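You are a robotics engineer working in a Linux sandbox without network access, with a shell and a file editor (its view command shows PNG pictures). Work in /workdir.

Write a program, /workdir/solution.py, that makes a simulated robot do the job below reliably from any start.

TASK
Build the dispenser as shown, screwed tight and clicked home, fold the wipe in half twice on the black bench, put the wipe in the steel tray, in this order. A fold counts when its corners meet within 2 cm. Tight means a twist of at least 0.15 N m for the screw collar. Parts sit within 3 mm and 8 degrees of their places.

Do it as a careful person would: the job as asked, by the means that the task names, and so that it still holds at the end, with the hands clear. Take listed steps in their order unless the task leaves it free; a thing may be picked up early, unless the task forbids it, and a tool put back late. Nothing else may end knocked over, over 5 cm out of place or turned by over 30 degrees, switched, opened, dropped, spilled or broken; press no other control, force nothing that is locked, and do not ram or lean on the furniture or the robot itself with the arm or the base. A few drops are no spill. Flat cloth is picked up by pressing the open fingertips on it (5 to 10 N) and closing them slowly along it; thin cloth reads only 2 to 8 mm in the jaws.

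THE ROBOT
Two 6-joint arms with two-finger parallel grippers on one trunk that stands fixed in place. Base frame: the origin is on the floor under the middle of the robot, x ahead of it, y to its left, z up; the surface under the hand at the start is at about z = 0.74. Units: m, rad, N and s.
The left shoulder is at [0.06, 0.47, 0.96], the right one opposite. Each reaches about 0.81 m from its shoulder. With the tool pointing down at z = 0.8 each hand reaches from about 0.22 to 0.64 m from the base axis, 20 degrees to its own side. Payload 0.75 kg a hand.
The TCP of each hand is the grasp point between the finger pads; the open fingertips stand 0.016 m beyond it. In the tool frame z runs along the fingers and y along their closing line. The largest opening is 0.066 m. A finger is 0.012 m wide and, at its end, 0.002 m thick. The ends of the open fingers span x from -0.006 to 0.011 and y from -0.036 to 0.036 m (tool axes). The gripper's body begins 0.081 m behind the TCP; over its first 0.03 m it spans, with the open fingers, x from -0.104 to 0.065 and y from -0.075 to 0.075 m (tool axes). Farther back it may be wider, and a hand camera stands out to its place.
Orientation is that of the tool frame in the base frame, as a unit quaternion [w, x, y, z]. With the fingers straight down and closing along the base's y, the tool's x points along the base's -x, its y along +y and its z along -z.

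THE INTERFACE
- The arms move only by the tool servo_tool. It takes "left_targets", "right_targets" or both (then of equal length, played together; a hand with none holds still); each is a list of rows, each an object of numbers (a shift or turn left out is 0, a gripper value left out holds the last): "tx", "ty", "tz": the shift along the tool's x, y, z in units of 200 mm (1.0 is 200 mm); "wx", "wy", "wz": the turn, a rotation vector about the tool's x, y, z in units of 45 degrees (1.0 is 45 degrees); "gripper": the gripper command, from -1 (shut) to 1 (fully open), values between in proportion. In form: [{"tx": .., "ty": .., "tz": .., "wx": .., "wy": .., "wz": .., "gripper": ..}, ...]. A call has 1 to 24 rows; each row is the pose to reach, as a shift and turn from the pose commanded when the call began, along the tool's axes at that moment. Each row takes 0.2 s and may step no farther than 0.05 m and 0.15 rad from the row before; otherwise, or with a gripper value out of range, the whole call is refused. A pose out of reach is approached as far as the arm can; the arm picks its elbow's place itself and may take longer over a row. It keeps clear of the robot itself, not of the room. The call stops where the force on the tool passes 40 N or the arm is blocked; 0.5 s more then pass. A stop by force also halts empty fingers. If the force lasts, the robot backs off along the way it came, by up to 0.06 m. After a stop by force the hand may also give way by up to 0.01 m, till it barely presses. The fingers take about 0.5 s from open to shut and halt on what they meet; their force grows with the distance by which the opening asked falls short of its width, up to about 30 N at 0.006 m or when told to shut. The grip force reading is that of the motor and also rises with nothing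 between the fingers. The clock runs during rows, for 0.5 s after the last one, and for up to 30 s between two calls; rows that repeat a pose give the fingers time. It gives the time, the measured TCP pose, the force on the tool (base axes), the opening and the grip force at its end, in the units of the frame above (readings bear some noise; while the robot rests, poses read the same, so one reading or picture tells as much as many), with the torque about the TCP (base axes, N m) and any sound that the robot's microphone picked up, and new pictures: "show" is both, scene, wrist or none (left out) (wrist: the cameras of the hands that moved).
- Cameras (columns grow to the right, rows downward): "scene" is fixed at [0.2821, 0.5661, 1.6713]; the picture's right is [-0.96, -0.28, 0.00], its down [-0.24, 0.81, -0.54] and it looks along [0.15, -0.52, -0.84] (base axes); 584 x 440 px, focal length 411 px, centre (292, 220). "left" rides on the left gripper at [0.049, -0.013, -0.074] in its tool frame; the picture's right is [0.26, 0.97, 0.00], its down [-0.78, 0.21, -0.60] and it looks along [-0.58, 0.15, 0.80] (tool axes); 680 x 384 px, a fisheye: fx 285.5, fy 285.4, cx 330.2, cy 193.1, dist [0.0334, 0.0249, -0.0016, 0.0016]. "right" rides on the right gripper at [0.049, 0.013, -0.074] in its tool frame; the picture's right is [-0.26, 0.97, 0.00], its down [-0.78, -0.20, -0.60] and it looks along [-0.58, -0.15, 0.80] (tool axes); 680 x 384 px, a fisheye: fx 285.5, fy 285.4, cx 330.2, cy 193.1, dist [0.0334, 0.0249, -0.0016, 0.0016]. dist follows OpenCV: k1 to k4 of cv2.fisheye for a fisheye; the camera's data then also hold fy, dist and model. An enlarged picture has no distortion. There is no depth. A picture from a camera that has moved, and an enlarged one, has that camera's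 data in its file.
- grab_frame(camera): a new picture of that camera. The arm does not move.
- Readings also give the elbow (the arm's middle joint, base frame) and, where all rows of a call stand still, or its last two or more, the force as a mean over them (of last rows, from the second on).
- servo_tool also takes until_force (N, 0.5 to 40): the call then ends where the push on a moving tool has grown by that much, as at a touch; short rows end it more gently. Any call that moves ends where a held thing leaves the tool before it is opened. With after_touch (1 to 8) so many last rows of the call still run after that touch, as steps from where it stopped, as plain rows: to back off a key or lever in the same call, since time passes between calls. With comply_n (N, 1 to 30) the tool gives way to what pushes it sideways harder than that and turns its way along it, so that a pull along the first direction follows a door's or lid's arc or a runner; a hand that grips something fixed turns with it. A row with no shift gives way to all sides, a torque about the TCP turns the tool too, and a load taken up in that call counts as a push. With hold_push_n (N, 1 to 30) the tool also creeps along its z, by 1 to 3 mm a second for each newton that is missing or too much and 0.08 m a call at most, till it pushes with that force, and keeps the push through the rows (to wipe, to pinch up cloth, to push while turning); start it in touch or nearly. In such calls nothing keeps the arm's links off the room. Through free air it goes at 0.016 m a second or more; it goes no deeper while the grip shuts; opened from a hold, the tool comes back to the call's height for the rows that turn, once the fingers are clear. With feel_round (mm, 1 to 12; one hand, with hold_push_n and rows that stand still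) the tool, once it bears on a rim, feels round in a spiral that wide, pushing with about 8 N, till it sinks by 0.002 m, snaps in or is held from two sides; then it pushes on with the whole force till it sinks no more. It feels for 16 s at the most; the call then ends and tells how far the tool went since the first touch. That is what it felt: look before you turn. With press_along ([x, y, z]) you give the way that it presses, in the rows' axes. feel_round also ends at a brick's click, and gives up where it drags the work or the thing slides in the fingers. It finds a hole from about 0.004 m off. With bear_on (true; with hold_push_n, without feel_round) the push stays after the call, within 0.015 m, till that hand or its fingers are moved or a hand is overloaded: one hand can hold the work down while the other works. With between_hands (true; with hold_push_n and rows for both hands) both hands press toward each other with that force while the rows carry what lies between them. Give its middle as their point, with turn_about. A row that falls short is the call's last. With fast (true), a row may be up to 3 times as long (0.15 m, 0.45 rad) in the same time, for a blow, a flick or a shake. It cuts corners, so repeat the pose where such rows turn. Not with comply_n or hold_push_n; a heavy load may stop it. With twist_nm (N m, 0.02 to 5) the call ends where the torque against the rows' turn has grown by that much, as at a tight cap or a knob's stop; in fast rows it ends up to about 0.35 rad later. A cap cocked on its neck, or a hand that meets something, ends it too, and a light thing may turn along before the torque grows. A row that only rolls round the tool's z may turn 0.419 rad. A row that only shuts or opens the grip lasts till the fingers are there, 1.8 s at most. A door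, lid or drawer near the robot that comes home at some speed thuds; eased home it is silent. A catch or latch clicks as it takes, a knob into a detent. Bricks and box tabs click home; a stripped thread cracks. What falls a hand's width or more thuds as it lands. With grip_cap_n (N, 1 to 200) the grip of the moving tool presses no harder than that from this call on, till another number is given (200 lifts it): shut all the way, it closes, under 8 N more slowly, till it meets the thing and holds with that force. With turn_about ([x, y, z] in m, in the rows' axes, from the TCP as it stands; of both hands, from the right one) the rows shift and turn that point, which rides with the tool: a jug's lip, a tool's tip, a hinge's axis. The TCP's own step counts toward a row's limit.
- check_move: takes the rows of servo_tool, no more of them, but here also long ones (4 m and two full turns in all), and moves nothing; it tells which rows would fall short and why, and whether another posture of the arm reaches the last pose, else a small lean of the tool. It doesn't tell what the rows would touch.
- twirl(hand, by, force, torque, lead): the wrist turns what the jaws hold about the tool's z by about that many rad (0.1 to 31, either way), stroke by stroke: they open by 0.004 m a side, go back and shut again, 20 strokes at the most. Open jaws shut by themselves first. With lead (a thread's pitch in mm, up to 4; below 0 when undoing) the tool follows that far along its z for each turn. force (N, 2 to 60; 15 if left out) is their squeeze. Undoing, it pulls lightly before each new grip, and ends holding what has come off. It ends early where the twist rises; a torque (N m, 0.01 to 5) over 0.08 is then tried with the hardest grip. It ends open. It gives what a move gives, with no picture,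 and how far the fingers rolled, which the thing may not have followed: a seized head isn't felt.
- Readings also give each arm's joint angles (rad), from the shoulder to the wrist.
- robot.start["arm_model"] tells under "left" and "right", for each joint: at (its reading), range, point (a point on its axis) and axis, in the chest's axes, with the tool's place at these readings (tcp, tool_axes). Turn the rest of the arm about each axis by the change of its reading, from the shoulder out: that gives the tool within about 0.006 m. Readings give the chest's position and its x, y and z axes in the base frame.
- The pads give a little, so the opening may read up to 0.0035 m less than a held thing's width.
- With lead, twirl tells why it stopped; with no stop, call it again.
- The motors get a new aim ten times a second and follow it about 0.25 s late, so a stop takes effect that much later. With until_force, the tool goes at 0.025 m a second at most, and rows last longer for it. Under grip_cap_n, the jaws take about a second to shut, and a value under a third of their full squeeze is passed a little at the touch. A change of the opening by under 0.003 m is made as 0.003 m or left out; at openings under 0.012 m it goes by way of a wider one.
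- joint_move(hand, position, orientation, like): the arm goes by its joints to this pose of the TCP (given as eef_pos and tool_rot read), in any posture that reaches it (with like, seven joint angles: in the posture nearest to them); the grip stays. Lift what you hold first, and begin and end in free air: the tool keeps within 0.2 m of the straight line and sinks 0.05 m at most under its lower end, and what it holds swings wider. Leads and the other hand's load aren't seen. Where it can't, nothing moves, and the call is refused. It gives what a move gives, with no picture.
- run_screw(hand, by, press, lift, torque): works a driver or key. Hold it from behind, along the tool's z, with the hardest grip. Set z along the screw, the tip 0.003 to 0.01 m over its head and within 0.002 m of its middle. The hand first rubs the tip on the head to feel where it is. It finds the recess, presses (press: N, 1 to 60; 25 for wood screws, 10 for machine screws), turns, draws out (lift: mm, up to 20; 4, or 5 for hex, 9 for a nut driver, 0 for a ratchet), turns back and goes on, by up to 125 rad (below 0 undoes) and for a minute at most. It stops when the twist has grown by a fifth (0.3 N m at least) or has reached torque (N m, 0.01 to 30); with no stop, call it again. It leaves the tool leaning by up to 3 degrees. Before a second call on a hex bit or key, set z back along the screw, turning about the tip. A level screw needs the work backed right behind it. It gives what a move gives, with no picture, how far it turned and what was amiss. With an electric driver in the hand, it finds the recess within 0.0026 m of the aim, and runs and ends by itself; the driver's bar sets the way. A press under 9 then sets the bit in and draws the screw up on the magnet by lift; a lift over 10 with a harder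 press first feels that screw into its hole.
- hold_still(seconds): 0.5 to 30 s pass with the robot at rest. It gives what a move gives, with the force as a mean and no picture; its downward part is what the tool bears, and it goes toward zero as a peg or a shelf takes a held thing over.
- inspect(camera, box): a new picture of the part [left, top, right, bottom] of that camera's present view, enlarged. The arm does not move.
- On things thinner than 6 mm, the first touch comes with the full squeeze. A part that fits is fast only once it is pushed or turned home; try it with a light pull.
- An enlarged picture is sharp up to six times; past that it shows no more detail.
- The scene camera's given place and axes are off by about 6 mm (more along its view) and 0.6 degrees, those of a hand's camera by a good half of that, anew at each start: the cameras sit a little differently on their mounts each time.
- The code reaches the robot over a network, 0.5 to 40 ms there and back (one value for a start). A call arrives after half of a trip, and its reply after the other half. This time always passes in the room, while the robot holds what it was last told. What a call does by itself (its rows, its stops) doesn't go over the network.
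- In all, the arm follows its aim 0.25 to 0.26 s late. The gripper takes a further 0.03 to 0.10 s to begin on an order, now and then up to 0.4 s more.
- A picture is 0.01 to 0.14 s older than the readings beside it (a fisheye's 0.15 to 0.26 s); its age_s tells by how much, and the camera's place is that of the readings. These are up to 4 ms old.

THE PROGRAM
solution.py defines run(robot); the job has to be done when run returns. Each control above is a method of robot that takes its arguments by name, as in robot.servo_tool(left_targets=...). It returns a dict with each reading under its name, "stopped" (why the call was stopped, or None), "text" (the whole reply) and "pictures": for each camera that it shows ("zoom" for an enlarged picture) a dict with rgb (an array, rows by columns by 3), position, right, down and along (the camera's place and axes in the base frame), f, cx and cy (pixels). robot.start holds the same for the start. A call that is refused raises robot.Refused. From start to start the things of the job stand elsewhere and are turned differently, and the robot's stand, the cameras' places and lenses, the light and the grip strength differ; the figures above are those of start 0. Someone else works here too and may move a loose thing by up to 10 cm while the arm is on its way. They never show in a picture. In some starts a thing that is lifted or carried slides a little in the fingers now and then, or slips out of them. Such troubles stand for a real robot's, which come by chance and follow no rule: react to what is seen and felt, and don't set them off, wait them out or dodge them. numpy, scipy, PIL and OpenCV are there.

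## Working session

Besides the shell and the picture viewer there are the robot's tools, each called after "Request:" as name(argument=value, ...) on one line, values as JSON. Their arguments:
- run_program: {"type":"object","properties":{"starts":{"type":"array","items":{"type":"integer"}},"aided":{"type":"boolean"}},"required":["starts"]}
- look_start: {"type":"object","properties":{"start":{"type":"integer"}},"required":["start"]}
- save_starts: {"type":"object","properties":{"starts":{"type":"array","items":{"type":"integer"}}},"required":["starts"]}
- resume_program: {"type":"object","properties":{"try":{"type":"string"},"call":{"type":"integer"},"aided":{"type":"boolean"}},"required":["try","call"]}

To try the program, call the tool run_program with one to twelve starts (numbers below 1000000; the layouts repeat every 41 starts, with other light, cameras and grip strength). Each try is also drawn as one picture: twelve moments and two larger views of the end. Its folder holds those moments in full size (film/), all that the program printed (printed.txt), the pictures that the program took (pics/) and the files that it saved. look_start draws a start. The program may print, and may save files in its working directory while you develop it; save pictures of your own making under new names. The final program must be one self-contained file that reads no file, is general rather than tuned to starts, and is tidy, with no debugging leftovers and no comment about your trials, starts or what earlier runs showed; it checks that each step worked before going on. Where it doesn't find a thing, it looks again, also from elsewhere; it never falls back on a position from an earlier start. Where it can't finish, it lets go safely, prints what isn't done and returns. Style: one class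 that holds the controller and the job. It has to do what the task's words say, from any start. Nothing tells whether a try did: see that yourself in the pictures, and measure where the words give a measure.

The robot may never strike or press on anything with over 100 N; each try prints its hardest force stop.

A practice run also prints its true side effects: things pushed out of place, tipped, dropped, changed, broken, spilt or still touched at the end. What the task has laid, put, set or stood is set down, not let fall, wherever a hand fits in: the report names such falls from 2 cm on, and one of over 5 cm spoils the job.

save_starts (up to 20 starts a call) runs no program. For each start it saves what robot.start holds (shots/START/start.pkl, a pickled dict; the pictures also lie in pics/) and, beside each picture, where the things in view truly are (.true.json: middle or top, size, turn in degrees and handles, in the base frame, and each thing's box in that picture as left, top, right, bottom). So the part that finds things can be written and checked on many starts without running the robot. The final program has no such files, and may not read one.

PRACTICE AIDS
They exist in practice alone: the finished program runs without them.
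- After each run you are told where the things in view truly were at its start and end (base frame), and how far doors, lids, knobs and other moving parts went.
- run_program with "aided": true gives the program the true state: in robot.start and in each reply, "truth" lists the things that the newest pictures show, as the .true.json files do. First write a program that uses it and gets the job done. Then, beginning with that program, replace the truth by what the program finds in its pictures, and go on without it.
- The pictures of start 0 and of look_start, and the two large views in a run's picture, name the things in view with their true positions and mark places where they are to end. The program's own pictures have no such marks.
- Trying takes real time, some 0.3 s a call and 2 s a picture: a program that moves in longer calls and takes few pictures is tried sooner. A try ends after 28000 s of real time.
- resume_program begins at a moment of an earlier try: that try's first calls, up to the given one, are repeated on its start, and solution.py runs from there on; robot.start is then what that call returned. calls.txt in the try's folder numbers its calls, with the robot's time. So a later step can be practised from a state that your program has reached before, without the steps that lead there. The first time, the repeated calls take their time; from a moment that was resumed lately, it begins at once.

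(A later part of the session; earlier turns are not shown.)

```bash
cd /workdir && cat src/20_arm.py
```

```text
    # ------------------------------------------------------------------ kinematics

    def describe_arm(self, name):
        """Geometry, friction estimate and calibration of one arm."""
        start = self.robot.start
        model = start['arm_model'][name]
        used = [0, 1, 3, 4, 5, 6]
        at = np.array(model['at'])[used]
        axes = np.array(model['axis'])[used]
        _, shoulder, elbow, _, wrist, _ = np.array(model['point'])[used]
        upper, fore, hand = elbow - shoulder, wrist - elbow, np.array(model['tcp']) - wrist
        arm = Record(
            name=name, shoulder=shoulder + start['chest position'], lengths=norm([upper, fore, hand]),
            crook=np.arctan2(upper[:2] @ unit((wrist - shoulder)[:2]), upper[2]) - at[1],
            signs=np.sign([axes[0, 2], 1, 1, axes[3] @ fore, 1, axes[5] @ hand]),
            limits=np.array(model['range'])[used],
            sag=np.array([0, -0.009, -0.004, 0, 0, 0]),                     # middle of each joint's dead band
            play=np.array([0.0065, 0.012, 0.009, 0.003, 0.0025, 0.0055]),   # half of its width
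            unsure=False,                                                   # the robot has changed its own aim
            errors=np.zeros(len(ARM_ERRORS)), held=None, rested=True,
            balance=self.white_balance(start['pictures'][name]['rgb']))
        self.note_readings(arm, start)
        arm.command = arm.q + arm.sag
        arm.mount = inverse(self.forward(arm, arm.q)) @ self.given_pose(start['pictures'][name])
        arm.lens = self.make_view(arm, start['pictures'][name])
        return arm

    @staticmethod
    def forward(arm, q):
        """Tool pose at these joint angles."""
        upper, fore, hand = arm.lengths
        a, b = q[1] + arm.crook, q[1] + q[2]
        waist = turn(Z * q[0])
        R = waist @ turn(Y * b) @ turn(Z * q[3]) @ turn(Y * q[4]) @ turn(Z * q[5])
        wrist = waist @ [upper * np.sin(a) + fore * np.sin(b), 0, upper * np.cos(a) + fore * np.cos(b)]
        return pose(arm.shoulder + wrist + hand * R[:, 2], R)

    @staticmethod
    def backward(arm, T):
        """Joint angles (elbow up, wrist bent down) for tool poses; the arm is stretched if they are too far."""
        upper, fore, hand = arm.lengths
        wrist = T[..., :3, 3] - hand * T[..., :3, 2] - arm.shoulder
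        reach = np.minimum(norm(wrist), upper + fore - 1e-6)
        waist, zenith = azimuth(wrist), np.arctan2(norm(wrist[..., :2]), wrist[..., 2])
        a = zenith - np.arccos((upper ** 2 + reach ** 2 - fore ** 2) / (2 * upper * reach))
        b = zenith + np.arccos((fore ** 2 + reach ** 2 - upper ** 2) / (2 * fore * reach))
        c, s = np.cos(waist), np.sin(waist)
        axes = [[c * np.cos(b), s * np.cos(b), -np.sin(b)], [-s, c, 0 * b], [c * np.sin(b), s * np.sin(b), np.cos(b)]]
        W = np.einsum('ij...,...jk->ik...', axes, T[..., :3, :3])
        return np.array([waist, a - arm.crook, b - a + arm.crook, np.arctan2(W[1, 2], W[0, 2]),
                         np.arccos(np.clip(W[2, 2], -1, 1)), np.arctan2(W[2, 1], -W[2, 0])]).T

    def tool(self, arm, q=None, errors=None):
        """Where the tool truly is at these (or the present) joint readings."""
        q = arm.q if q is None else q
        errors = arm.errors if errors is None else errors
        return shifted(self.forward(arm, q + errors[:6]), errors[6:9])

    def joints(self, arm, T):
        """The joint readings at which the tool truly has this pose."""
        return self.backward(arm, shifted(T, -arm.errors[6:9])) - arm.errors[:6]

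    def strain(self, arm, T):
        """How awkward poses are for the arm: 0 is easy, 1 or more is not to be used."""
        q = self.joints(arm, T)
        bend = q[..., 2] - arm.crook
        room = np.minimum(q - arm.limits[:, 0], arm.limits[:, 1] - q)[..., [0, 1, 3, 4, 5]].min(-1)
        return np.max([(0.85 - bend) / 0.4, (bend - 2.2) / 0.35, (0.7 - q[..., 4]) / 0.52, (0.4 - room) / 0.33], 0, initial=0)

    # ------------------------------------------------------------------ motion

    def note_readings(self, arm, reply):
        w, x, y, z = reply[arm.name + '_tool_rot']
        arm.q = self.backward(arm, pose(reply[arm.name + '_eef_pos'], Rotation.from_quat([x, y, z, w]).as_matrix()))
        arm.posture = list(reply[arm.name + '_joint angles'])
        arm.width = reply[arm.name + '_grip_width']
        arm.force = np.array(reply.get(arm.name + '_mean force', reply[arm.name + '_contact_force']))
        arm.torque = np.array(reply[arm.name + '_ft_torque'])

    def call(self, control, **arguments):
        """Use one of the robot's controls and note what it reads afterwards."""
        reply = getattr(self.robot, control)(**arguments)
        self.sounds += str(reply.get('heard') or '')
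        for arm in self.arms:
            self.note_readings(arm, reply)
        return reply

    def drive(self, moves, free=True, relax=False, steady=False, **options):
        """Play joint paths of equal length, given as (arm, joint rows, openings or None).

        Each joint is aimed past its target by its dead band; with steady, the way of the whole path counts for
        that. In free air what is left over teaches the band. With relax the aim ends in the middle of the band,
        where the joint doesn't creep.
        """
        plans, pushes = [], []
        for arm, path, openings in moves:
            way = np.vstack([arm.q, path])
            index, span = np.arange(1, len(way)), len(way) if steady else 2
            ahead = way[np.minimum(index + span, len(path))] - way[np.maximum(index - span - 1, 0)]
            push = np.clip(ahead / 0.0015, -1, 1) ** 3
            aims = way[1:] + arm.sag + arm.play * push
            plans.append((arm, np.vstack([aims, aims[-1], way[-1] + arm.sag]) if relax else aims, openings))
            pushes.append(push[-1])
        reply = self.play(plans, **options)
        for (arm, path, _), push in zip(moves, pushes):
            if free and not arm.unsure:
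                miss = np.clip(path[-1] - arm.q, -0.015, 0.015) * (np.abs(push) > 0.9)
                arm.sag += miss * [0.4, 0.4, 0.4, 0.3, 0.2, 0.3]
                arm.play = np.clip(arm.play + 0.08 * miss * push, 0.001, 0.02)
        return reply

    def play(self, plans, **options):
        """Send the motors these aims, given as (arm, joint rows, openings or None); steps that are too long are split."""
        arms, aims, done = [arm for arm, _, _ in plans], np.stack([aims for _, aims, _ in plans], axis=1), 0
        while done < len(aims):
            origins, rows = [inverse(self.forward(arm, arm.command)) for arm in arms], np.zeros((len(arms), 6))
            targets = {arm.name + '_targets': [] for arm in arms}
            for _ in range(24):
                commands, before = np.array([arm.command for arm in arms]), rows
                for share in 0.5 ** np.arange(12):
                    between = commands + share * (aims[done] - commands)
                    rows = np.array([offset(pose(), origin @ self.forward(arm, q)) for arm, origin, q in zip(arms, origins, between)])
                    if np.all(norm((rows - before).reshape(-1, 2, 3)) < (0.0495, 0.148)):
                        break
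                for (arm, _, openings), arm.command, row in zip(plans, between, rows / np.repeat([0.2, np.pi / 4], 3)):
                    grip = {} if openings is None else {'gripper': self.grip_value(np.take(openings, done, mode='clip'))}
                    targets[arm.name + '_targets'].append(dict(zip(ROW_KEYS, row.tolist()), **grip))
                done += share == 1
                if done == len(aims):
                    break
            reply = self.call('servo_tool', **targets, **options)
            for arm in arms:
                arm.rested = False
                if reply['stopped'] or 'out of reach' in reply['text']:
                    arm.command, arm.unsure = arm.q + arm.sag, True
            if reply['stopped']:
                break
        for arm in arms:
            self.check_grip(arm, reply)
        return reply

    @staticmethod
    def grip_value(opening):
        return float(np.clip(2 * opening / OPENING - 1, -1, 1))

    def anchor(self, arm):
        """In free air, give the motors an aim that is known again."""
        if arm.unsure:
            aim = arm.q + arm.sag
            T = self.forward(arm, aim)
            x, y, z, w = Rotation.from_matrix(T[:3, :3]).as_quat().tolist()
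            self.call('joint_move', hand=arm.name, position=T[:3, 3].tolist(), orientation=[w, x, y, z], like=arm.posture)
            self.note('anchor', aim - arm.sag - arm.q)  # dev
            arm.command, arm.unsure, arm.rested = aim, False, False

    def line(self, arm, goal, start=None, speed=0.034, rows=None):
        """Joint rows along the straight line to a pose, easing off at the end; speed is the longest step."""
        start = self.tool(arm) if start is None else start
        first, last = self.joints(arm, start), self.joints(arm, goal)

        def between(s):
            return pose(start[:3, 3] + s * (goal - start)[:3, 3], self.tool(arm, first + s * (last - first))[:3, :3])

        shares = np.linspace(0, 1, 13)
        poses = [between(s) for s in shares]
        effort = np.cumsum([0] + [max(norm((b - a)[:3, 3]) / speed, angle_between(a, b) / 0.105, 1e-6)
                                  for a, b in zip(poses, poses[1:])])
        steps = self.eased(rows or effort[-1]) * effort[-1]
        return np.array([self.joints(arm, between(s)) for s in np.interp(steps, effort, shares)])

    @staticmethod
    def eased(length):
        """Fractions of a way that is so many full steps long, with short first and last steps."""
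        steps = np.r_[0.6, np.ones(max(0, int(np.ceil(length - 1.4)))), 0.6, 0.2]
        return np.cumsum(steps) / steps.sum()

    def move(self, arm, goal, opening=None, speed=0.034, **options):
        return self.drive([(arm, self.line(arm, goal, speed=speed), opening)], **options)

    def nudge(self, arm, point, shift):
        """Shift a point of the tool a little by three joints alone; friction keeps the others just where they are."""
        here, joints = self.tool(arm), np.eye(6)[[1, 3, 4]]
        effect = np.array([offset(here, self.tool(arm, arm.q + 1e-3 * joint), point)[:3] for joint in joints]) * 1e3
        change = np.linalg.solve(effect @ effect.T + 4e-4 * np.eye(3), effect @ shift) @ joints
        shares = np.linspace(0, 1, int(norm(shift) / 0.003) + 2)[1:]
        return self.drive([(arm, arm.q + np.outer(shares, change), None)], free=False, relax=True, steady=True)

    @staticmethod
    def slant(arm, point):
        """The way that a point goes, for each unit of depth, when the shoulder alone lowers it."""
        lever = point - arm.shoulder
        return heading(azimuth(lever)) * lever[2] / norm(lever[:2]) - Z

    def settle(self, arm, goal, point, tolerance):
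        """Bring a point of the tool, which is near its place, right there."""
        slant = self.slant(arm, apply(goal, point))
        for _ in range(7):
            miss = offset(self.tool(arm), goal, point)[:3]
            aside = miss + slant * miss[2]
            self.note('settle', aside[:2], miss[2] * 1000)  # dev
            if norm(aside) < tolerance and abs(miss[2]) < 0.0018:
                break
            if norm(aside) < 0.0035:
                self.nudge(arm, point, miss if abs(miss[2]) > 0.0012 else aside)
            else:
                self.move(arm, goal, speed=0.015, relax=True)

    def jaws(self, arm, opening, **options):
        """Open or shut the jaws where the hand stands."""
        rows = [{'gripper': self.grip_value(opening)}] * 2
        return self.call('servo_tool', **{arm.name + '_targets': rows}, **options)

    def loading(self, arm, point, force=0.0, twist=0.0):
        """How far to aim each joint ahead for a point of the tool to bear straight down and to twist clockwise."""
        here = self.tool(arm)
        effect = np.array([offset(here, self.tool(arm, arm.q - nudge), point) for nudge in 1e-4 * np.eye(6)]) * 1e4
        return (force * effect[:, 2] + twist * effect[:, 5]) / STIFFNESS

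    def press(self, arm, point, force, twist=0.0):
        """Load what the tool touches or holds."""
        shares = np.r_[np.linspace(0, 1, int(force / 3) + 2)[1:], 1]
        path = arm.q + np.outer(shares, self.loading(arm, point, force, twist))
        return self.drive([(arm, path, None)], free=False, steady=True)

    def ease(self, arm):
        """Let the arm stand without pushing."""
        return self.drive([(arm, [arm.q], None)], free=False)
```

```bash
cd /workdir && grep -vE "settle|walk|WIPE|anchor" runs/035_start0/log.txt | cut -c1-200 | sed -n 1,70p; echo; awk '/PLAN 2/{f=1} /PLAN 3/{exit} f{print}' runs/036_start11/log.txt | grep -E "touch|!!|WIDTH" | cut -c1-250
```

```text
4 8s GAUGE [ 1.9  2.  -0. ]
4 8s PLAN 22.2277 ((525 185 0) (311 -29 0) (413 -132 0) (628 83 0))
7 42s stance left [0.318 0.117 0.74 ] yaw -47.4029 lean 0.0500 cost 0.0582 seen [-0.3  1.6  0. ]
17 54s touch left [ 0.1 -0.3  3.2] [ 0.2 -0.2  3.1] roll 0.0010 [ 2.4 -1.1 10.6]
20 59s stance right [ 0.308 -0.163  0.74 ] yaw 42.4355 lean 0.0000 cost 0.0755 seen [-0.7 -1.2  0. ]
23 63s touch right [ 0.5 -1.8  3.1] [ 0.5 -1.9  3.1] roll -0.0042 [ 2.1  3.8 10.8]
23 63s TIPS set ((316 115 3) (307 -167 3)) WIDTH 51.8 51.8
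23 63s AT 1 set l tip (12 12 3) corners (2 1 1) w 51.8
23 63s AT 1 set r tip (12 10 3) corners (0 2 1) w 51.8
24 66s TIPS shut ((321 108 3) (309 -163 3)) WIDTH 1.8 1.8
25 68s stances ((0 bend 18 3 yaw -136 32 11)) ((0 bend 6 18 yaw 45 -11 32))
26 73s stances ((1 bend 42 4 yaw -135 74 11)) ((0 bend 0 12 yaw 45 0 21))
27 75s stances ((0 bend 30 4 yaw -124 53 11) (-3 bend 23 9 yaw -141 42 0)) ((0 bend 0 12 yaw 34 0 21) (-4 bend 49 0 yaw 22 -85 0))
30 81s SEEN left vision [19.1 13.1] truth [22.6 12.9  1. ]
32 82s SEEN right vision [ 20.5 -12.7] truth [ 21.1 -12.6   1. ]
32 82s stances ((0 bend 10 2 yaw -96 21 0) (0 bend 10 2 yaw -90 21 0) (0 bend 10 2 yaw -90 21 0)) ((0 bend 6 6 yaw 5 11 11) (0 bend 0 0 yaw -1 0 0) (0 bend 0 0 yaw -1 0 0))
40 97s TIPS down ((525 143 8) (334 -48 11)) WIDTH 1.4 1.4
41 97s AT 1 down l tip (10 17 8) corners (4 8 11) (3 -1 1) w 1.4
41 97s AT 1 down r tip (9 16 11) corners (-1 10 10) (-6 2 1) w 1.4
44 102s TIPS laid ((526 147 50) (330 -52 49)) WIDTH 17.6 17.6
45 102s AT 1 laid l tip (8 13 50) corners (3 4 5) (2 0 1) w 17.6
45 102s AT 1 laid r tip (9 11 49) corners (-5 10 2) (-6 2 1) w 17.6
45 102s STACK 1 laidl (0 0 1) (1 4 4) max 6 ring 6
45 102s STACK 1 laidr (0 0 1) (1 8 1) max 9 ring 9
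57 121s GAPS fold1 (289 297 9 6 293 301)
57 121s OUTLINE ((528 162 0) (312 -50 0) (410 -155 0) (642 66 0))
57 121s PLAN 20.6751
60 127s stance left [ 0.333 -0.045  0.74 ] yaw -1.2498 lean 0.6000 cost 0.7779 seen [-0.1  3.3  0. ]
63 131s touch left [ 1.  -1.7  3.9] [ 1.  -1.8  3.9] roll -0.0052 [ 1.6 -2.2  9.5]
66 138s stance right [ 0.407 -0.125  0.74 ] yaw 88.2922 lean 0.5500 cost 1.1008 seen [-5.4  8.1  0. ]
69 142s touch right [2.8 1.4 3.5] [3.  1.4 3.6] roll -0.0080 [-1.2 -0.5  7.2]
69 142s TIPS set ((333 -49 7) (408 -125 6)) WIDTH 65.9 65.5
69 142s AT 2 set l tip (13 16 7) corners (9 2 2) (0 1 1) w 65.9
69 142s AT 2 set r tip (17 13 6) corners w 65.5
70 146s TIPS shut ((337 -51 6) (411 -115 6)) WIDTH 4.0 2.2
71 148s stances ((0 bend 3 4 yaw 18 46 43)) ((0 bend 2 8 yaw 80 49 52))
72 151s TIPS leg ((272 -120 107) (348 -186 114)) WIDTH 3.6 2.2
73 151s AT 2 leg l tip (210 2 107) corners (-11 12 2) (219 -7 109) (215 -6 119) (-12 11 1) w 3.6
73 151s AT 2 leg r tip (217 46 114) corners w 2.2
73 151s stances ((0 bend 3 4 yaw 18 46 43) (-1 bend 62 8 yaw 20 -26 74)) ((0 bend 2 8 yaw 80 49 52) (-2 bend 65 14 yaw 90 -15 54))
74 155s TIPS leg ((318 -73 86) (396 -138 91)) WIDTH 3.6 2.2
75 155s AT 2 leg l tip (144 8 86) corners (-12 11 2) (155 1 78) (159 -2 88) (-13 11 1) w 3.6
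75 155s AT 2 leg r tip (149 41 91) corners w 2.2
77 156s SEEN left vision [-20.    7.3] truth [-11.6  11.2   2. ] [-13.1  11.4   1. ]
79 157s SEEN right vision [-14.6  -1.1] truth
79 157s stances ((1 bend 33 9 yaw 41 92 86) (5 bend 65 65 yaw 84 69 64) (6 bend 54 85 yaw 107 48 64)) ((5 bend 65 29 yaw 26 -5 64) (9 bend 45 89 yaw -40 -38 75) (11 bend 49 86 yaw -40 -59 76))
81 167s TIPS leg ((428 22 17) (490 -33 23)) WIDTH 2.2 2.2
82 167s AT 2 leg l tip (19 26 17) corners (-9 4 5) (17 26 29) (14 25 32) (-8 5 1) w 2.2
82 167s AT 2 leg r tip (23 39 23) corners (27 122 29) (24 123 32) w 2.2
89 177s TIPS down ((428 22 17) (492 -36 22)) WIDTH 2.2 2.2
90 177s AT 2 down l tip (19 26 17) corners (-9 4 4) (17 26 29) (14 25 32) (-8 5 1) w 2.2
90 177s AT 2 down r tip (24 36 22) corners (27 122 29) (24 123 32) w 2.2
90 177s STACK 2 downl (-8 5 1) (-1 -1 3) (25 21 28) (22 20 31) max 43 ring 43
93 183s TIPS laid ((427 51 53) (540 -67 42)) WIDTH 24.1 24.1
94 183s AT 2 laid l tip (0 6 53) corners (-10 19 3) (1 16 21) (-1 14 24) (-9 21 1) w 24.1
94 183s AT 2 laid r tip (11 -21 42) corners w 24.1
94 183s STACK 2 laidl (-9 21 1) (-1 -3 2) (10 -5 20) (8 -7 23) max 25 ring 25
95 183s smooth left 0.1469 [ 229.3 -193.5   -0. ]
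104 203s touch left [ 0.3 -0.8  1.9] [-0.2 -0.   1.9] roll -0.0081 [-2.6  3.3  7.7]
109 214s STACK 2 smoothC (0 21 1) (-2 -2 1) (-1 -8 4) (-2 -8 6) max 10 ring 10
109 214s smooth left 1.5156 [ 0.535 -0.451  0.   ]
115 227s touch left [-0.1 -1.7  3.9] [-0.1 -1.4  3.5] roll 0.0029 [ 1.9 -3.4  5.9]
120 238s STACK 2 smoothM (-1 33 1) (-2 -3 1) (-1 -9 4) (-1 -10 6) max 12 ring 12
124 246s STACK 2 C #20 c0 (0 0 1) (-2 -3 1) (-1 -9 4) (-1 -10 6) max 12 ring 12

100 217s touch right [0.8 0.1 1. ] [0.5 0.4 0.8] roll 0.0067 [3.2 6.4 0.7]
108 230s touch left [ 0.8 -0.9  1.2] [ 0.7 -0.5  1.1] roll -0.0007 [-2.   6.2  9.4]
109 233s   !! servo_tool stopped in row 11 (right hand): the force on the tool passed its limit at 42 N (the readings are from after the stop); the commanded pose is now the measured one
110 234s   !! servo_tool stopped in row 3 (right hand): the force on the tool passed its limit at 43 N (the readings are from after the stop); the commanded pose is now the measured one
111 236s   !! servo_tool stopped in row 3 (right hand): the force on the tool passed its limit at 40 N (the readings are from after the stop); the commanded pose is now the measured one
113 237s   !! servo_tool stopped in row 1 (right hand): the force on the tool passed its limit at 40 N (the readings are from after the stop); the commanded pose is now the measured one
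116 240s WIDTHS 0.0014 0.0022
137 289s touch right [ 0.8 -0.2 -0.6] [-0.  -2.2 -1.8] roll 0.0046 [-1.  -1.   6.6]
138 290s touch right [-0.  -2.2 -1.8] [ 0.  -2.3 -1.9] roll 0.0063 [0.2 0.5 9.4]
148 308s touch right [-0.2  1.  -0.3] [-0.3  0.7 -0.7] roll 0.0072 [-2.1 -3.5  9.6]
```

```bash
cd /workdir && cat > tmp/pool.py <<'E'
import re,numpy as np
np.set_printoptions(precision=2,suppress=True,linewidth=200)
num=lambda s:[float(x) for x in re.findall(r'-?\d+\.?\d*',s)]
rows=[]
for s in [0,3,5,9,18,7,8,10,16,4,15,2]:
    L=open(f'runs/035_start{s}/log.txt').read().split('\n');L=[l.split(' ',2)[-1] for l in L]
    i=[k for k,l in enumerate(L) if l.startswith('AT 2 set')][0];L=L[i:]
    g=lambda p,n=0:[l[len(p):] for l in L if l.startswith(p)][n]
    v=num(g('SEEN left vision'));vr=num(g('SEEN right vision'));tr=np.array(v[2:]).reshape(-1,3);tr=tr[tr[:,2].argmin()]
    d=num(g('AT 2 down l tip'));dr=num(g('AT 2 down r tip'));dn=np.array(num(g('STACK 2 downl'))[:12]).reshape(4,3);sm=np.array(num(g('STACK 2 smoothC'))[:12]).reshape(4,3)
    sh=0.8*(v[1]-vr[1])/2
    rows.append([35,s,215-tr[0],215-v[0],tr[1],v[1],215-v[0]-d[0],d[1]+sh,d[-1],d[0]-dn[0,0],d[1]-dn[0,1],dn[2:,2].mean()-d[2],*sm[2:,:2].mean(0),*sm[1,:2]])
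for s in [0,3,16,13,19,2,11,1]:
    L=open(f'runs/036_start{s}/log.txt').read().split('\n');L=[l.split(' ',2)[-1] for l in L]
    g=lambda p,n=0:[l[len(p):] for l in L if l.startswith(p)][n]
    v=num(g('SEEN 2',2).split('bare')[0]);tr=np.array(v[2:]).reshape(-1,3);tr=tr[tr[:,2].argmin()]
    d=num(g('AT 2 down'));c=np.array(d[3:-1]).reshape(-1,3);b=c[c[:,2].argmin()];top=c[np.argsort(c[:,2])[2:]];sm=np.array(num(g('STACK 2 smooth'))[:12]).reshape(4,3)
    rows.append([36,s,229-tr[0],229-v[0],tr[1],v[1],251-d[0],d[1]+6+0.7*v[1],d[-1],d[0]-b[0],d[1]-b[1],top[:,2].mean()-d[2],*sm[2:,:2].mean(0),*sm[1,:2]])
R=np.array(rows);print('run s  Ltrue Lseen ytrue yseen  D  tipy  w  tip-bx tip-by flapz offx offy Ax Ay')
for r in R:print(' '.join('%5.1f'%x for x in r))
ok=np.array([not(r[0]==35 and r[1] in(16,)) and not(r[0]==36 and r[1]==11) for r in R]);Q=R[ok]
def fit(y,cols):
    A=np.c_[np.ones(len(Q)),Q[:,cols]-Q[:,cols].mean(0)];c=np.linalg.lstsq(A,Q[:,y],rcond=None)[0];e=Q[:,y]-A@c;print(y,cols,c,Q[:,cols].mean(0),'sd %.1f'%np.sqrt((e**2).sum()/(len(Q)-len(c))),e.round())
for c in([6],[2,6],[3,6],[3,6,8],[2,6,8],[6,8],[6,11],[0,6],[0,2,6],[0,3,6,8]):fit(12,c)
for c in([4,7],[5,7],[5,7,3],[5,7,8],[5,7,3,8],[4,7,2,8],[4,7,11]):fit(13,c)
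E
python tmp/pool.py
```

```text
run s  Ltrue Lseen ytrue yseen  D  tipy  w  tip-bx tip-by flapz offx offy Ax Ay
 35.0   0.0 228.1 235.0  11.4   7.3 216.0  29.4   2.2  27.0  21.0  12.5  -1.5  -8.0  -2.0  -2.0
 35.0   3.0 234.8 240.6  -3.4  -4.8 219.6  20.4   2.5  46.0  15.0   8.0   0.5 -12.0   0.0  -4.0
 35.0   5.0 232.7 233.1  20.4  15.2 210.1  36.1   2.0  31.0  16.0   0.0   6.0   3.0  -5.0  -1.0
 35.0   9.0 230.6 228.7   6.3   1.4 207.7  21.4   1.9  30.0  12.0   6.5   6.0  -3.5   7.0  -8.0
 35.0  18.0 220.5 215.5  -8.3 -11.3 194.5  14.4   2.3  44.0  13.0   8.5  15.0   0.5   2.0   1.0
 35.0   7.0 228.6 229.1   0.8  -2.9 206.1  19.7   2.3  51.0  10.0   8.0   8.0   0.0   2.0   1.0
 35.0   8.0 224.2 227.6 -24.8 -26.1 208.6   3.4   2.2  57.0   5.0  18.5   7.5 -18.5   5.0  24.0
 35.0  10.0 220.2 219.8  -9.6 -11.4 198.8  16.5   2.9  40.0  20.0  20.0  -2.5  -6.0   1.0  -3.0
 35.0  16.0 222.2 236.7  -6.7  -6.4 218.7  22.2   2.4  42.0  32.0  12.5  38.0 -25.0   1.0  -6.0
 35.0   4.0 225.5 226.0 -11.3 -17.1 204.0   7.4   1.8  45.0  17.0  13.0  -5.0  -5.0  -3.0  -4.0
 35.0  15.0 236.7 225.2  17.9  10.2 205.2  32.7   1.9  35.0  14.0   6.0   2.5   5.5   3.0   4.0
 35.0   2.0 219.1 227.4   5.4 -26.8 207.4   2.0   2.0  40.0  31.0  15.0  17.0  -5.0  -3.0  35.0
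 36.0   0.0 227.0 232.0  18.0  11.0 214.0  42.7   2.5  31.0  21.0  18.0 -10.0  -1.5   0.0  -2.0
 36.0   3.0 223.0 227.0  17.0  13.0 214.0  42.1   2.9  28.0  23.0  14.0 -15.5   1.0   0.0  -9.0
 36.0  16.0 214.0 220.0   9.0   2.0 214.0  36.4   2.7  24.0  26.0  18.5 -27.0 -13.0  -3.0  -4.0
 36.0  13.0 220.0 221.0  12.0   9.0 215.0  43.3   2.6  22.0  24.0  18.5 -16.5 -15.0   0.0  -6.0
 36.0  19.0 211.0 214.0 -26.0 -23.0 213.0  18.9   2.6  32.0  34.0  24.5 -25.5   4.0  -1.0 -14.0
 36.0   2.0 217.0 216.0 -14.0 -26.0 214.0  15.8   2.4  34.0  30.0  13.5 -22.0  -3.5   8.0 -21.0
 36.0  11.0 234.0 236.0  10.0  14.0 215.0  41.8   1.3  16.0  34.0   0.5 -12.5  26.0   3.0  15.0
 36.0   1.0 233.0 236.0   6.0   4.0 215.0  33.8   1.4  25.0  31.0  10.0  21.0  25.0   5.0   5.0
12 [6] [-2.33 -0.92] [209.83] sd 13.6 [  7.  12.   9.   6.   3.   7.   9. -10.  -8.   1.  17.  -4.  -9. -21.  -9. -20. -16.  28.]
12 [2, 6] [-2.33  1.24 -1.03] [224.78 209.83] sd 10.3 [  3.   0.  -1.  -1.   7.   2.   9.  -6. -10. -15.  24.  -6.  -7.  -7.  -3.  -3.  -6.  18.]
12 [3, 6] [-2.33  1.58 -1.73] [226.33 209.83] sd 8.3 [ -2.  -3.  -2.   1.   8.  -1.   6.  -9. -12.  -1.  13.  -9.  -7.  -7.   3.   2.   4.  17.]
12 [3, 6, 8] [ -2.33   1.2   -1.46 -12.85] [226.33 209.83   2.28] sd 7.1 [ -2.   3.  -3.  -3.   8.   2.   5.  -0. -17.  -5.  11.  -6.   0.  -6.   4.   0.   0.   8.]
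12 [2, 6, 8] [ -2.33   0.77  -0.9  -15.02] [224.78 209.83   2.28] sd 9.2 [  3.   7.  -2.  -4.   7.   4.   8.   3. -16. -14.  17.  -2.   1.  -6.  -1.  -5.  -8.   8.]
12 [6, 8] [ -2.33  -0.78 -23.08] [209.83   2.28] sd 10.1 [  4.  15.   2.  -2.   6.   8.   7.   5. -18.  -8.  11.   1.   4. -12.  -3. -13. -14.   7.]
12 [6, 11] [-2.33 -0.76 -1.23] [209.83  12.94] sd 11.6 [  5.   4.  -7.  -1.   0.   1.  16.   0.  -7.  -7.  20.   2.  -9. -15.  -3.  -6. -16.  24.]
12 [0, 6] [ -2.33 -17.21  -0.18] [ 35.39 209.83] sd 11.8 [ -5.  -2.   2.   1.   8.   3.   3.  -9. -10.  -3.  12.   4.  -2. -13.  -3. -12.  -8.  35.]
12 [0, 2, 6] [-2.33 -6.64  1.01 -0.73] [ 35.39 224.78 209.83] sd 10.3 [ -1.  -3.  -2.  -2.   8.   1.   7.  -6. -10. -13.  21.  -3.  -4.  -7.  -2.  -3.  -5.  23.]
12 [0, 3, 6, 8] [ -2.33   0.72   1.23  -1.5  -12.82] [ 35.39 226.33 209.83   2.28] sd 7.4 [ -1.   3.  -3.  -2.   8.   2.   6.  -1. -17.  -5.  11.  -6.  -0.  -6.   4.   0.   0.   7.]
13 [4, 7] [-2.89  0.05  0.13] [ 1.49 24.24] sd 10.0 [ -6.  -8.   3.  -0.   5.   4. -12.  -2.   1.   6.   1.  -2.   1. -12. -15.   9.   1.  26.]
13 [5, 7] [-2.89  0.1   0.07] [-4.24 24.24] sd 10.0 [ -7.  -9.   3.  -1.   5.   3. -12.  -2.   0.   6.   2.  -1.   1. -12. -15.   9.   2.  26.]
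13 [5, 7, 3] [-2.89  0.04  0.12  0.09] [ -4.24  24.24 226.33] sd 10.3 [ -7. -10.   3.  -1.   6.   3. -12.  -1.   0.   7.   1.  -2.   1. -11. -15.   9.   2.  26.]
13 [5, 7, 8] [ -2.89  -0.32   0.59 -16.27] [-4.24 24.24  2.28] sd 8.2 [ -6.  -3.   1.  -3.   7.   6. -12.   9.  -4.   2.  -1.  -1.   9.  -9. -14.   9.  -1.  11.]
13 [5, 7, 3, 8] [ -2.89  -0.2    0.5   -0.22 -17.31] [ -4.24  24.24 226.33   2.28] sd 8.4 [ -5.  -0.   0.  -4.   5.   6. -11.   9.  -5.   0.  -0.   0.   9.  -9. -15.   9.  -1.  12.]
13 [4, 7, 2, 8] [ -2.89  -0.2    0.46  -0.11 -17.31] [  1.49  24.24 224.78   2.28] sd 8.4 [ -7.  -3.   0.  -4.   6.   6. -13.   8.  -5.   3.   3.   0.   9.  -8. -14.   8.   1.  10.]
13 [4, 7, 11] [-2.89 -0.21  0.31 -0.68] [ 1.49 24.24 12.94] sd 9.6 [ -5. -12.  -3.  -3.   1.   1. -11.   2.   0.   4.   7.   3.   2.  -9. -12.  11.  -1.  24.]
```

```bash
cd /workdir && ls runs/036_start11 | grep -v "^t[0-9]"; sed -n 105,118p runs/036_start11/calls.txt | cut -c1-400; cat dev/util.py | cut -c1-260; for s in 0 3 16 13 19 2 11 47 1 14; do echo $s; awk '/PLAN 2/{f=1} /haul/{exit} f{print}' runs/036_start$s/log.txt | grep -E "touch|WIDTH" | cut -c1-250; done
```

```text
calls.txt
film
film.png
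log.txt
pics
printed.txt
solution.py
105 226.3 s servo_tool
106 227.6 s servo_tool
107 229.0 s servo_tool
108 230.1 s servo_tool
109 233.0 s servo_tool
110 234.2 s servo_tool
111 235.5 s servo_tool
112 236.7 s servo_tool
113 237.4 s servo_tool
114 238.9 s servo_tool
115 239.7 s joint_move
116 240.4 s joint_move
117 245.1 s servo_tool
118 249.6 s servo_tool
import pickle,time,traceback
np.set_printoptions(precision=4,suppress=True,linewidth=200)
NAMES=dict(bottle='dispenser bottle',pump='dispenser pump',sleeve='travel lock sleeve',collar='screw collar',dish='pump dish',cover='dust cover',wipe='wipe',tray='steel tray',stand='pump stand')
KNOWN=('clock','left_','right_','chest','stops so far','left joints allow','right joints allow')
class Dev(DispenserJob):
    n=0;calls=0;clock=0;snaps=True
    def __init__(self,robot):
        DispenserJob.__init__(self,robot);self.scene0={k:v for k,v in robot.start['pictures']['scene'].items() if k!='rgb'}
    def call(self,control,**a):
        r=DispenserJob.call(self,control,**a);self.clock=r['clock'];self.calls+=1
        x=[l for l in r['text'].split('\n') if l and not l.startswith(KNOWN)]
        if x:self.note('  !!',control,' | '.join(x))
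        return r
    def look(self,*a,**k):
        self.calls+=1;return DispenserJob.look(self,*a,**k)
    def note(self,*w):
        def f(x):
            if isinstance(x,np.ndarray) and x.dtype.kind=='f':return str(np.round(x*1000,1) if abs(x).max()<0.3 else np.round(x,3))
            if isinstance(x,float):return '%.4f'%x
            if isinstance(x,(tuple,list)):return '('+' '.join(map(f,x))+')'
            return str(x)
        open('log.txt','a').write('%d %.0fs '%(self.calls,self.clock)+' '.join(map(f,w))+'\n')
    def trace(self,tag,view,form,fit,guess,others=()):
        self.note(tag,'sup %.2f n %d'%(fit.support,fit.count),offset(guess,fit.pose,form.middle),'at',apply(fit.pose,form.middle),'#%d'%self.n)
        im=view.rgb[...,::-1].clip(0,255).astype(np.uint8).copy();e=self.edges(view,form,fit.pose,others)
        for p in self.project(view,apply(fit.pose,e.points)):cv2.circle(im,tuple(np.round(p*16).astype(int).tolist()),22,(255,0,255),-1,cv2.LINE_AA,4)
        cv2.imwrite('t%02d_%s.jpg'%(self.n,tag.replace(' ','_')),im)
        pickle.dump(dict(view={**vars(view),'arm':view.arm.name,'smooth':None,'rgb':cv2.imencode('.jpg',view.rgb.clip(0,255).astype(np.uint8),[1,96])[1]},errors=view.arm.errors.copy(),guess=guess,fit=vars(fit),others=[([k for k in FORMS if FORMS[k] is f][0],T)
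    def snap(self,tag,c,size):
        sc=self.scene0;C=self.given_pose(sc);self.calls+=1
        d=apply(inverse(C),c);u=np.clip(sc['cx']+sc['f']*d[0]/d[2],20,564);v=np.clip(sc['cy']+sc['f']*d[1]/d[2],20,420);h=size/d[2]*sc['f']
        r=self.robot.inspect(camera='scene',box=[float(x) for x in(max(0,u-h*1.33),max(0,v-h),min(584,u+h*1.33),min(440,v+h))])
        cv2.imwrite('t%02d_%s.jpg'%(self.n,tag),r['pictures']['zoom']['rgb'][...,::-1]);self.n+=1
        return {k:t for t in r.get('truth',[]) for k in NAMES if NAMES[k]==t['name']}
    def probe(self,name,tag):
        if tag=='slipped':
            T=self.snap(name+'_'+tag,self.tool(self.left)[:3,3],0.15);self.note('TRUTH slipped',self.tool(self.left)[:3,3],T.get(name));return
        if name in('bottle','pump') and tag!='done':return
        T=self.snap(name+'_'+tag,self.places['nest'].pose[:3,3]+Z*0.085,0.075)
        if 'bottle' in T:
            b=np.array(T['bottle']['centre']);self.note('TRUTH',name,tag,'bottle',b,T['bottle']['tilt'],T['bottle']['yaw'],*[(k,np.array(T[k]['centre'])-b,T[k]['tilt'],T[k]['yaw']) for k in STEPS if k in T and k in('pump',name) and k!='bottle' and norm((T[k]['
    def save(self,tag):
        keep={k:v for k,v in vars(self).items() if k!='robot'}
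        class P(pickle.Pickler):
            def persistent_id(s,o):
                if isinstance(o,Record):
                    for k in FORMS:
                        if FORMS[k] is o:return k
        P(open('state_%s.pkl'%tag,'wb')).dump(keep);self.note('SAVED',tag)
    @classmethod
    def load(cls,robot,data):
        import io
        class U(pickle.Unpickler):
            def persistent_load(s,k):return FORMS[k]
        j=cls.__new__(cls);vars(j).update(U(io.BytesIO(data)).load());j.robot=robot;return j
0
106 194s touch left [ 1.  -2.5  3.6] [ 1.2 -2.7  3.6] roll -0.0081 [ 2.3 -5.  10.6]
113 206s touch right [2.2 1.7 4.6] [2.1 1.  3.9] roll -0.0232 [3.6 1.7 6.6]
118 221s WIDTHS 0.0040 0.0032
3
76 159s touch left [ 0.6 -2.7  1.3] [ 0.7 -2.9  1.5] roll -0.0152 [ 0.7  4.2 10.2]
85 173s touch right [ 1.3 -1.2 -0.6] [ 1.1 -1.1 -0.9] roll -0.0070 [1.8 1.8 7.8]
87 184s WIDTHS 0.0029 0.0029
16
87 171s touch left [ 2.1 -1.7  4.7] [ 2.1 -1.6  4.7] roll -0.0051 [-1.   0.8 10.6]
93 181s touch right [ 0.7 -1.2 -0.9] [ 0.2 -2.2 -1.7] roll 0.0050 [1.4 3.5 3. ]
95 187s WIDTHS 0.0027 0.0020
13
105 196s touch left [ 0.8 -1.5  1.8] [ 0.9 -1.6  1.9] roll -0.0110 [ 1.7 -1.   8.1]
112 207s touch right [1.5 0.8 0.2] [ 1.6  0.7 -0. ] roll -0.0085 [4.4 2.3 8.5]
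117 219s WIDTHS 0.0026 0.0022
19
98 184s touch left [ 0.5 -1.2  3.6] [ 0.5 -0.9  3.4] roll -0.0043 [0.1 1.  7.8]
104 195s touch right [ 0.6 -0.2  0.8] [ 0.5 -0.2  0.3] roll 0.0005 [-0.8  1.3  5.1]
109 203s WIDTHS 0.0026 0.0019
2
100 196s touch left [-0.4 -0.5  1.6] [-0.3 -0.3  1.6] roll 0.0014 [ 4.2 -4.4  7.6]
106 206s touch right [ 0.5  0.6 -0.3] [ 0.4  0.7 -0.3] roll -0.0060 [0.4 1.8 7.3]
112 215s WIDTHS 0.0024 0.0020
11
100 217s touch right [0.8 0.1 1. ] [0.5 0.4 0.8] roll 0.0067 [3.2 6.4 0.7]
108 230s touch left [ 0.8 -0.9  1.2] [ 0.7 -0.5  1.1] roll -0.0007 [-2.   6.2  9.4]
116 240s WIDTHS 0.0014 0.0022
47
141 269s touch right [0.8 1.7 0.3] [ 0.5  1.3 -0.9] roll 0.0054 [-0.3  1.   7.8]
142 270s touch right [ 0.5  1.3 -0.9] [ 0.4  1.3 -0.8] roll 0.0061 [-2.1 -3.4  8.4]
149 285s touch left [ 0.1  1.9 -0.3] [ 0.1  2.  -0.3] roll -0.0053 [ 3.8 -6.7  5.8]
155 294s WIDTHS 0.0015 0.0022
1
80 163s touch right [ 0.4 -0.3  0.2] [-2.  -3.1 -3.5] roll 0.0061 [ 1.7 -0.2  5.3]
81 164s touch right [-2.  -3.1 -3.5] [-1.8 -3.2 -3.3] roll 0.0122 [3.  5.  5.9]
88 176s touch left [2.6 0.5 2. ] [2.4 0.5 2. ] roll 0.0006 [ 1.6 -2.   6.6]
90 184s WIDTHS 0.0014 0.0024
14
102 191s touch left [3.8 0.2 1.9] [3.7 0.2 1.6] roll 0.0032 [ 3.2 -8.6 11.7]
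109 202s touch right [2.  1.9 2.4] [1.9 2.  2.5] roll -0.0089 [1.6 2.5 7.8]
115 213s WIDTHS 0.0018 0.0024
```

```bash
cd /workdir && for s in 0 3 5 9 18 7 8 10 16 4 15 2; do echo $s; grep -E "STACK 1 laid" runs/035_start$s/log.txt | cut -d' ' -f5- | tr '\n' ' '; echo; awk '/GAPS fold1/{f=1} /TIPS leg/{exit} f{print}' runs/035_start$s/log.txt | grep -E "touch|TIPS shut|AT 2 set l" | cut -d' ' -f3- | sed 's/TIPS.*WIDTH/W/; s/\[[^]]*\] \[/[/' | tr '\n' ' ' | cut -c1-350; echo; done; ls runs/035_start0/*.jpg | tr '\n' ' '
```

```text
0
laidl (0 0 1) (1 4 4) max 6 ring 6 laidr (0 0 1) (1 8 1) max 9 ring 9 
touch left [ 1.  -1.8  3.9] roll -0.0052 [ 1.6 -2.2  9.5] touch right [3.  1.4 3.6] roll -0.0080 [-1.2 -0.5  7.2] AT 2 set l tip (13 16 7) corners (9 2 2) (0 1 1) w 65.9 W 4.0 2.2 

3
laidl (0 0 1) (-3 4 8) max 9 ring 9 laidr (0 0 1) (8 9 8) max 14 ring 14 
touch left [ 0.9 -0.6  0.8] roll -0.0045 [-0.2  4.4 10. ] touch right [ 1.6  0.5 -0.8] roll -0.0093 [1.3 0.9 7.3] AT 2 set l tip (16 16 3) corners (10 9 9) (0 3 1) w 65.5 W 2.9 1.4 

5
laidl (0 0 1) (-2 5 7) max 9 ring 9 laidr (0 0 1) (13 9 2) max 16 ring 16 
touch left [ 0.1 -0.2 -0.2] roll -0.0028 [ 1.6 -2.   9. ] touch right [ 1.3 -0.7 -0.5] roll -0.0059 [2.5 4.  5.1] AT 2 set l tip (14 14 3) corners (14 15 3) (3 3 1) w 65.8 W 2.2 2.8 

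9
laidl (0 0 1) (-2 8 6) max 10 ring 10 laidr (0 0 1) (11 7 2) max 13 ring 13 
touch left [0.4 0.5 2.4] roll -0.0070 [ 3.5 -7.5  8.5] touch right [1.1 1.9 4.1] roll 0.0014 [-1.2 -0.2  7.7] AT 2 set l tip (16 15 5) corners (8 13 3) (0 3 1) w 65.7 W 2.3 2.3 

18
laidl (0 0 1) (9 7 1) max 11 ring 11 laidr (0 0 1) (14 5 10) max 18 ring 18 
touch left [0.8 0.5 1.4] roll 0.0006 [0.7 0.2 9.5] touch right [1.4 0.8 2.5] roll -0.0039 [3.5 2.6 6.7] AT 2 set l tip (15 14 4) corners (8 16 11) (2 2 1) w 66.0 W 3.0 2.6 

7
laidl (0 0 1) (2 4 3) max 5 ring 5 laidr (0 0 1) (9 4 1) max 10 ring 10 
touch left [-0.3 -1.6  2.8] roll -0.0079 [ 1.1 -0.6  9.1] touch right [-0.5 -0.4  0.1] roll -0.0043 [3.7 1.9 8.5] AT 2 set l tip (14 17 6) corners (5 12 2) (1 3 1) w 65.4 W 2.3 2.7 

8
laidl (0 0 1) (15 0 2) max 15 ring 15 laidr (0 0 1) (10 16 1) max 19 ring 19 
touch left [ 0.7  1.1 -1.8] roll -0.0049 [ 0.8 -3.   8. ] touch right [-1.  -2.1 -3.4] roll 0.0012 [-0.3 -0.3  5.2] touch right [-1.  -2.2 -3.4] roll 0.0016 [2.4 1.4 9. ] AT 2 set l tip (15 13 1) corners (18 7 2) (1 -1 1) w 65.4 W 2.2 2.2 

10
laidl (0 0 1) (4 7 4) max 9 ring 9 laidr (0 0 1) (5 7 5) max 10 ring 10 
touch left [ 0.7 -2.1  2.6] roll -0.0062 [ 2.  -4.4  6.7] touch right [-0.3 -0.3 -2.1] roll -0.0024 [-3.2 -3.4 11.4] AT 2 set l tip (15 18 5) corners (10 6 6) (2 1 1) w 65.5 W 3.1 3.1 

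16
laidl (0 0 1) (0 11 16) max 20 ring 20 laidr (0 0 1) (2 9 1) max 9 ring 9 
touch left [-0.1 -0.5  4.3] roll -0.0043 [ 0.1  3.1 10.8] touch right [ 0.2  1.1 -1.6] roll -0.0050 [-0.3  2.   5.2] touch right [ 0.2  1.3 -1.4] roll -0.0101 [0.5 2.  8.4] AT 2 set l tip (13 14 7) corners (6 4 2) (-3 2 1) w 65.6 W 3.4 3.1 

4
laidl (0 0 1) (11 2 1) max 11 ring 11 laidr (0 0 1) (8 7 1) max 11 ring 11 
touch left [ 0.4 -0.4  1.7] roll -0.0022 [-0.3  1.9  9.7] touch right [-0.9  1.7 -1.2] roll 0.0003 [1.6 0.5 5.6] touch right [-0.9  1.6 -1.3] roll 0.0038 [-0.6 -0.1  5.8] AT 2 set l tip (16 16 4) corners (8 10 2) (1 2 1) w 65.8 W 2.0 1.8 

15
laidl (0 0 1) (5 9 6) max 12 ring 12 laidr (0 0 1) (14 4 2) max 15 ring 15 
touch left [-0.2 -0.8  1.5] roll -0.0069 [-1.2  9.  11.1] touch right [ 1.9 -0.3  0.8] roll -0.0086 [-1.6  0.8  9.5] AT 2 set l tip (13 14 4) corners (7 14 3) (2 0 1) w 65.7 W 2.2 2.8 

2
laidl (0 0 1) (32 5 1) max 32 ring 32 laidr (0 0 1) (1 9 1) max 9 ring 9 
touch left [1.  0.5 1.7] roll -0.0022 [ 1.6 -0.5  7.2] touch right [ 1.3 -0.1 -0.3] roll -0.0021 [2.2 3.1 6.6] AT 2 set l tip (17 16 5) corners (10 3 2) (1 3 1) w 65.7 W 3.2 2.5 

runs/035_start0/t00_corner.jpg runs/035_start0/t01_corner.jpg runs/035_start0/t02_corner.jpg runs/035_start0/t03_corner.jpg runs/035_start0/t04_down.jpg runs/035_start0/t05_laid.jpg runs/035_start0/t06_wipe.jpg runs/035_start0/t07_fold1.jpg runs/035_start0/t08_corner.jpg runs/035_start0/t09_corner.jpg runs/035_start0/t10_leg.jpg runs/035_start0/t11_leg.jpg runs/035_start0/t12_corner.jpg runs/035_start0/t13_corner.jpg runs/035_start0/t14_leg.jpg runs/035_start0/t15_down.jpg runs/035_start0/t16_laid.jpg runs/035_start0/t17_laid.jpg runs/035_start0/t18_smoothC.jpg runs/035_start0/t19_smoothM.jpg runs/035_start0/t20_peer.jpg 
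```

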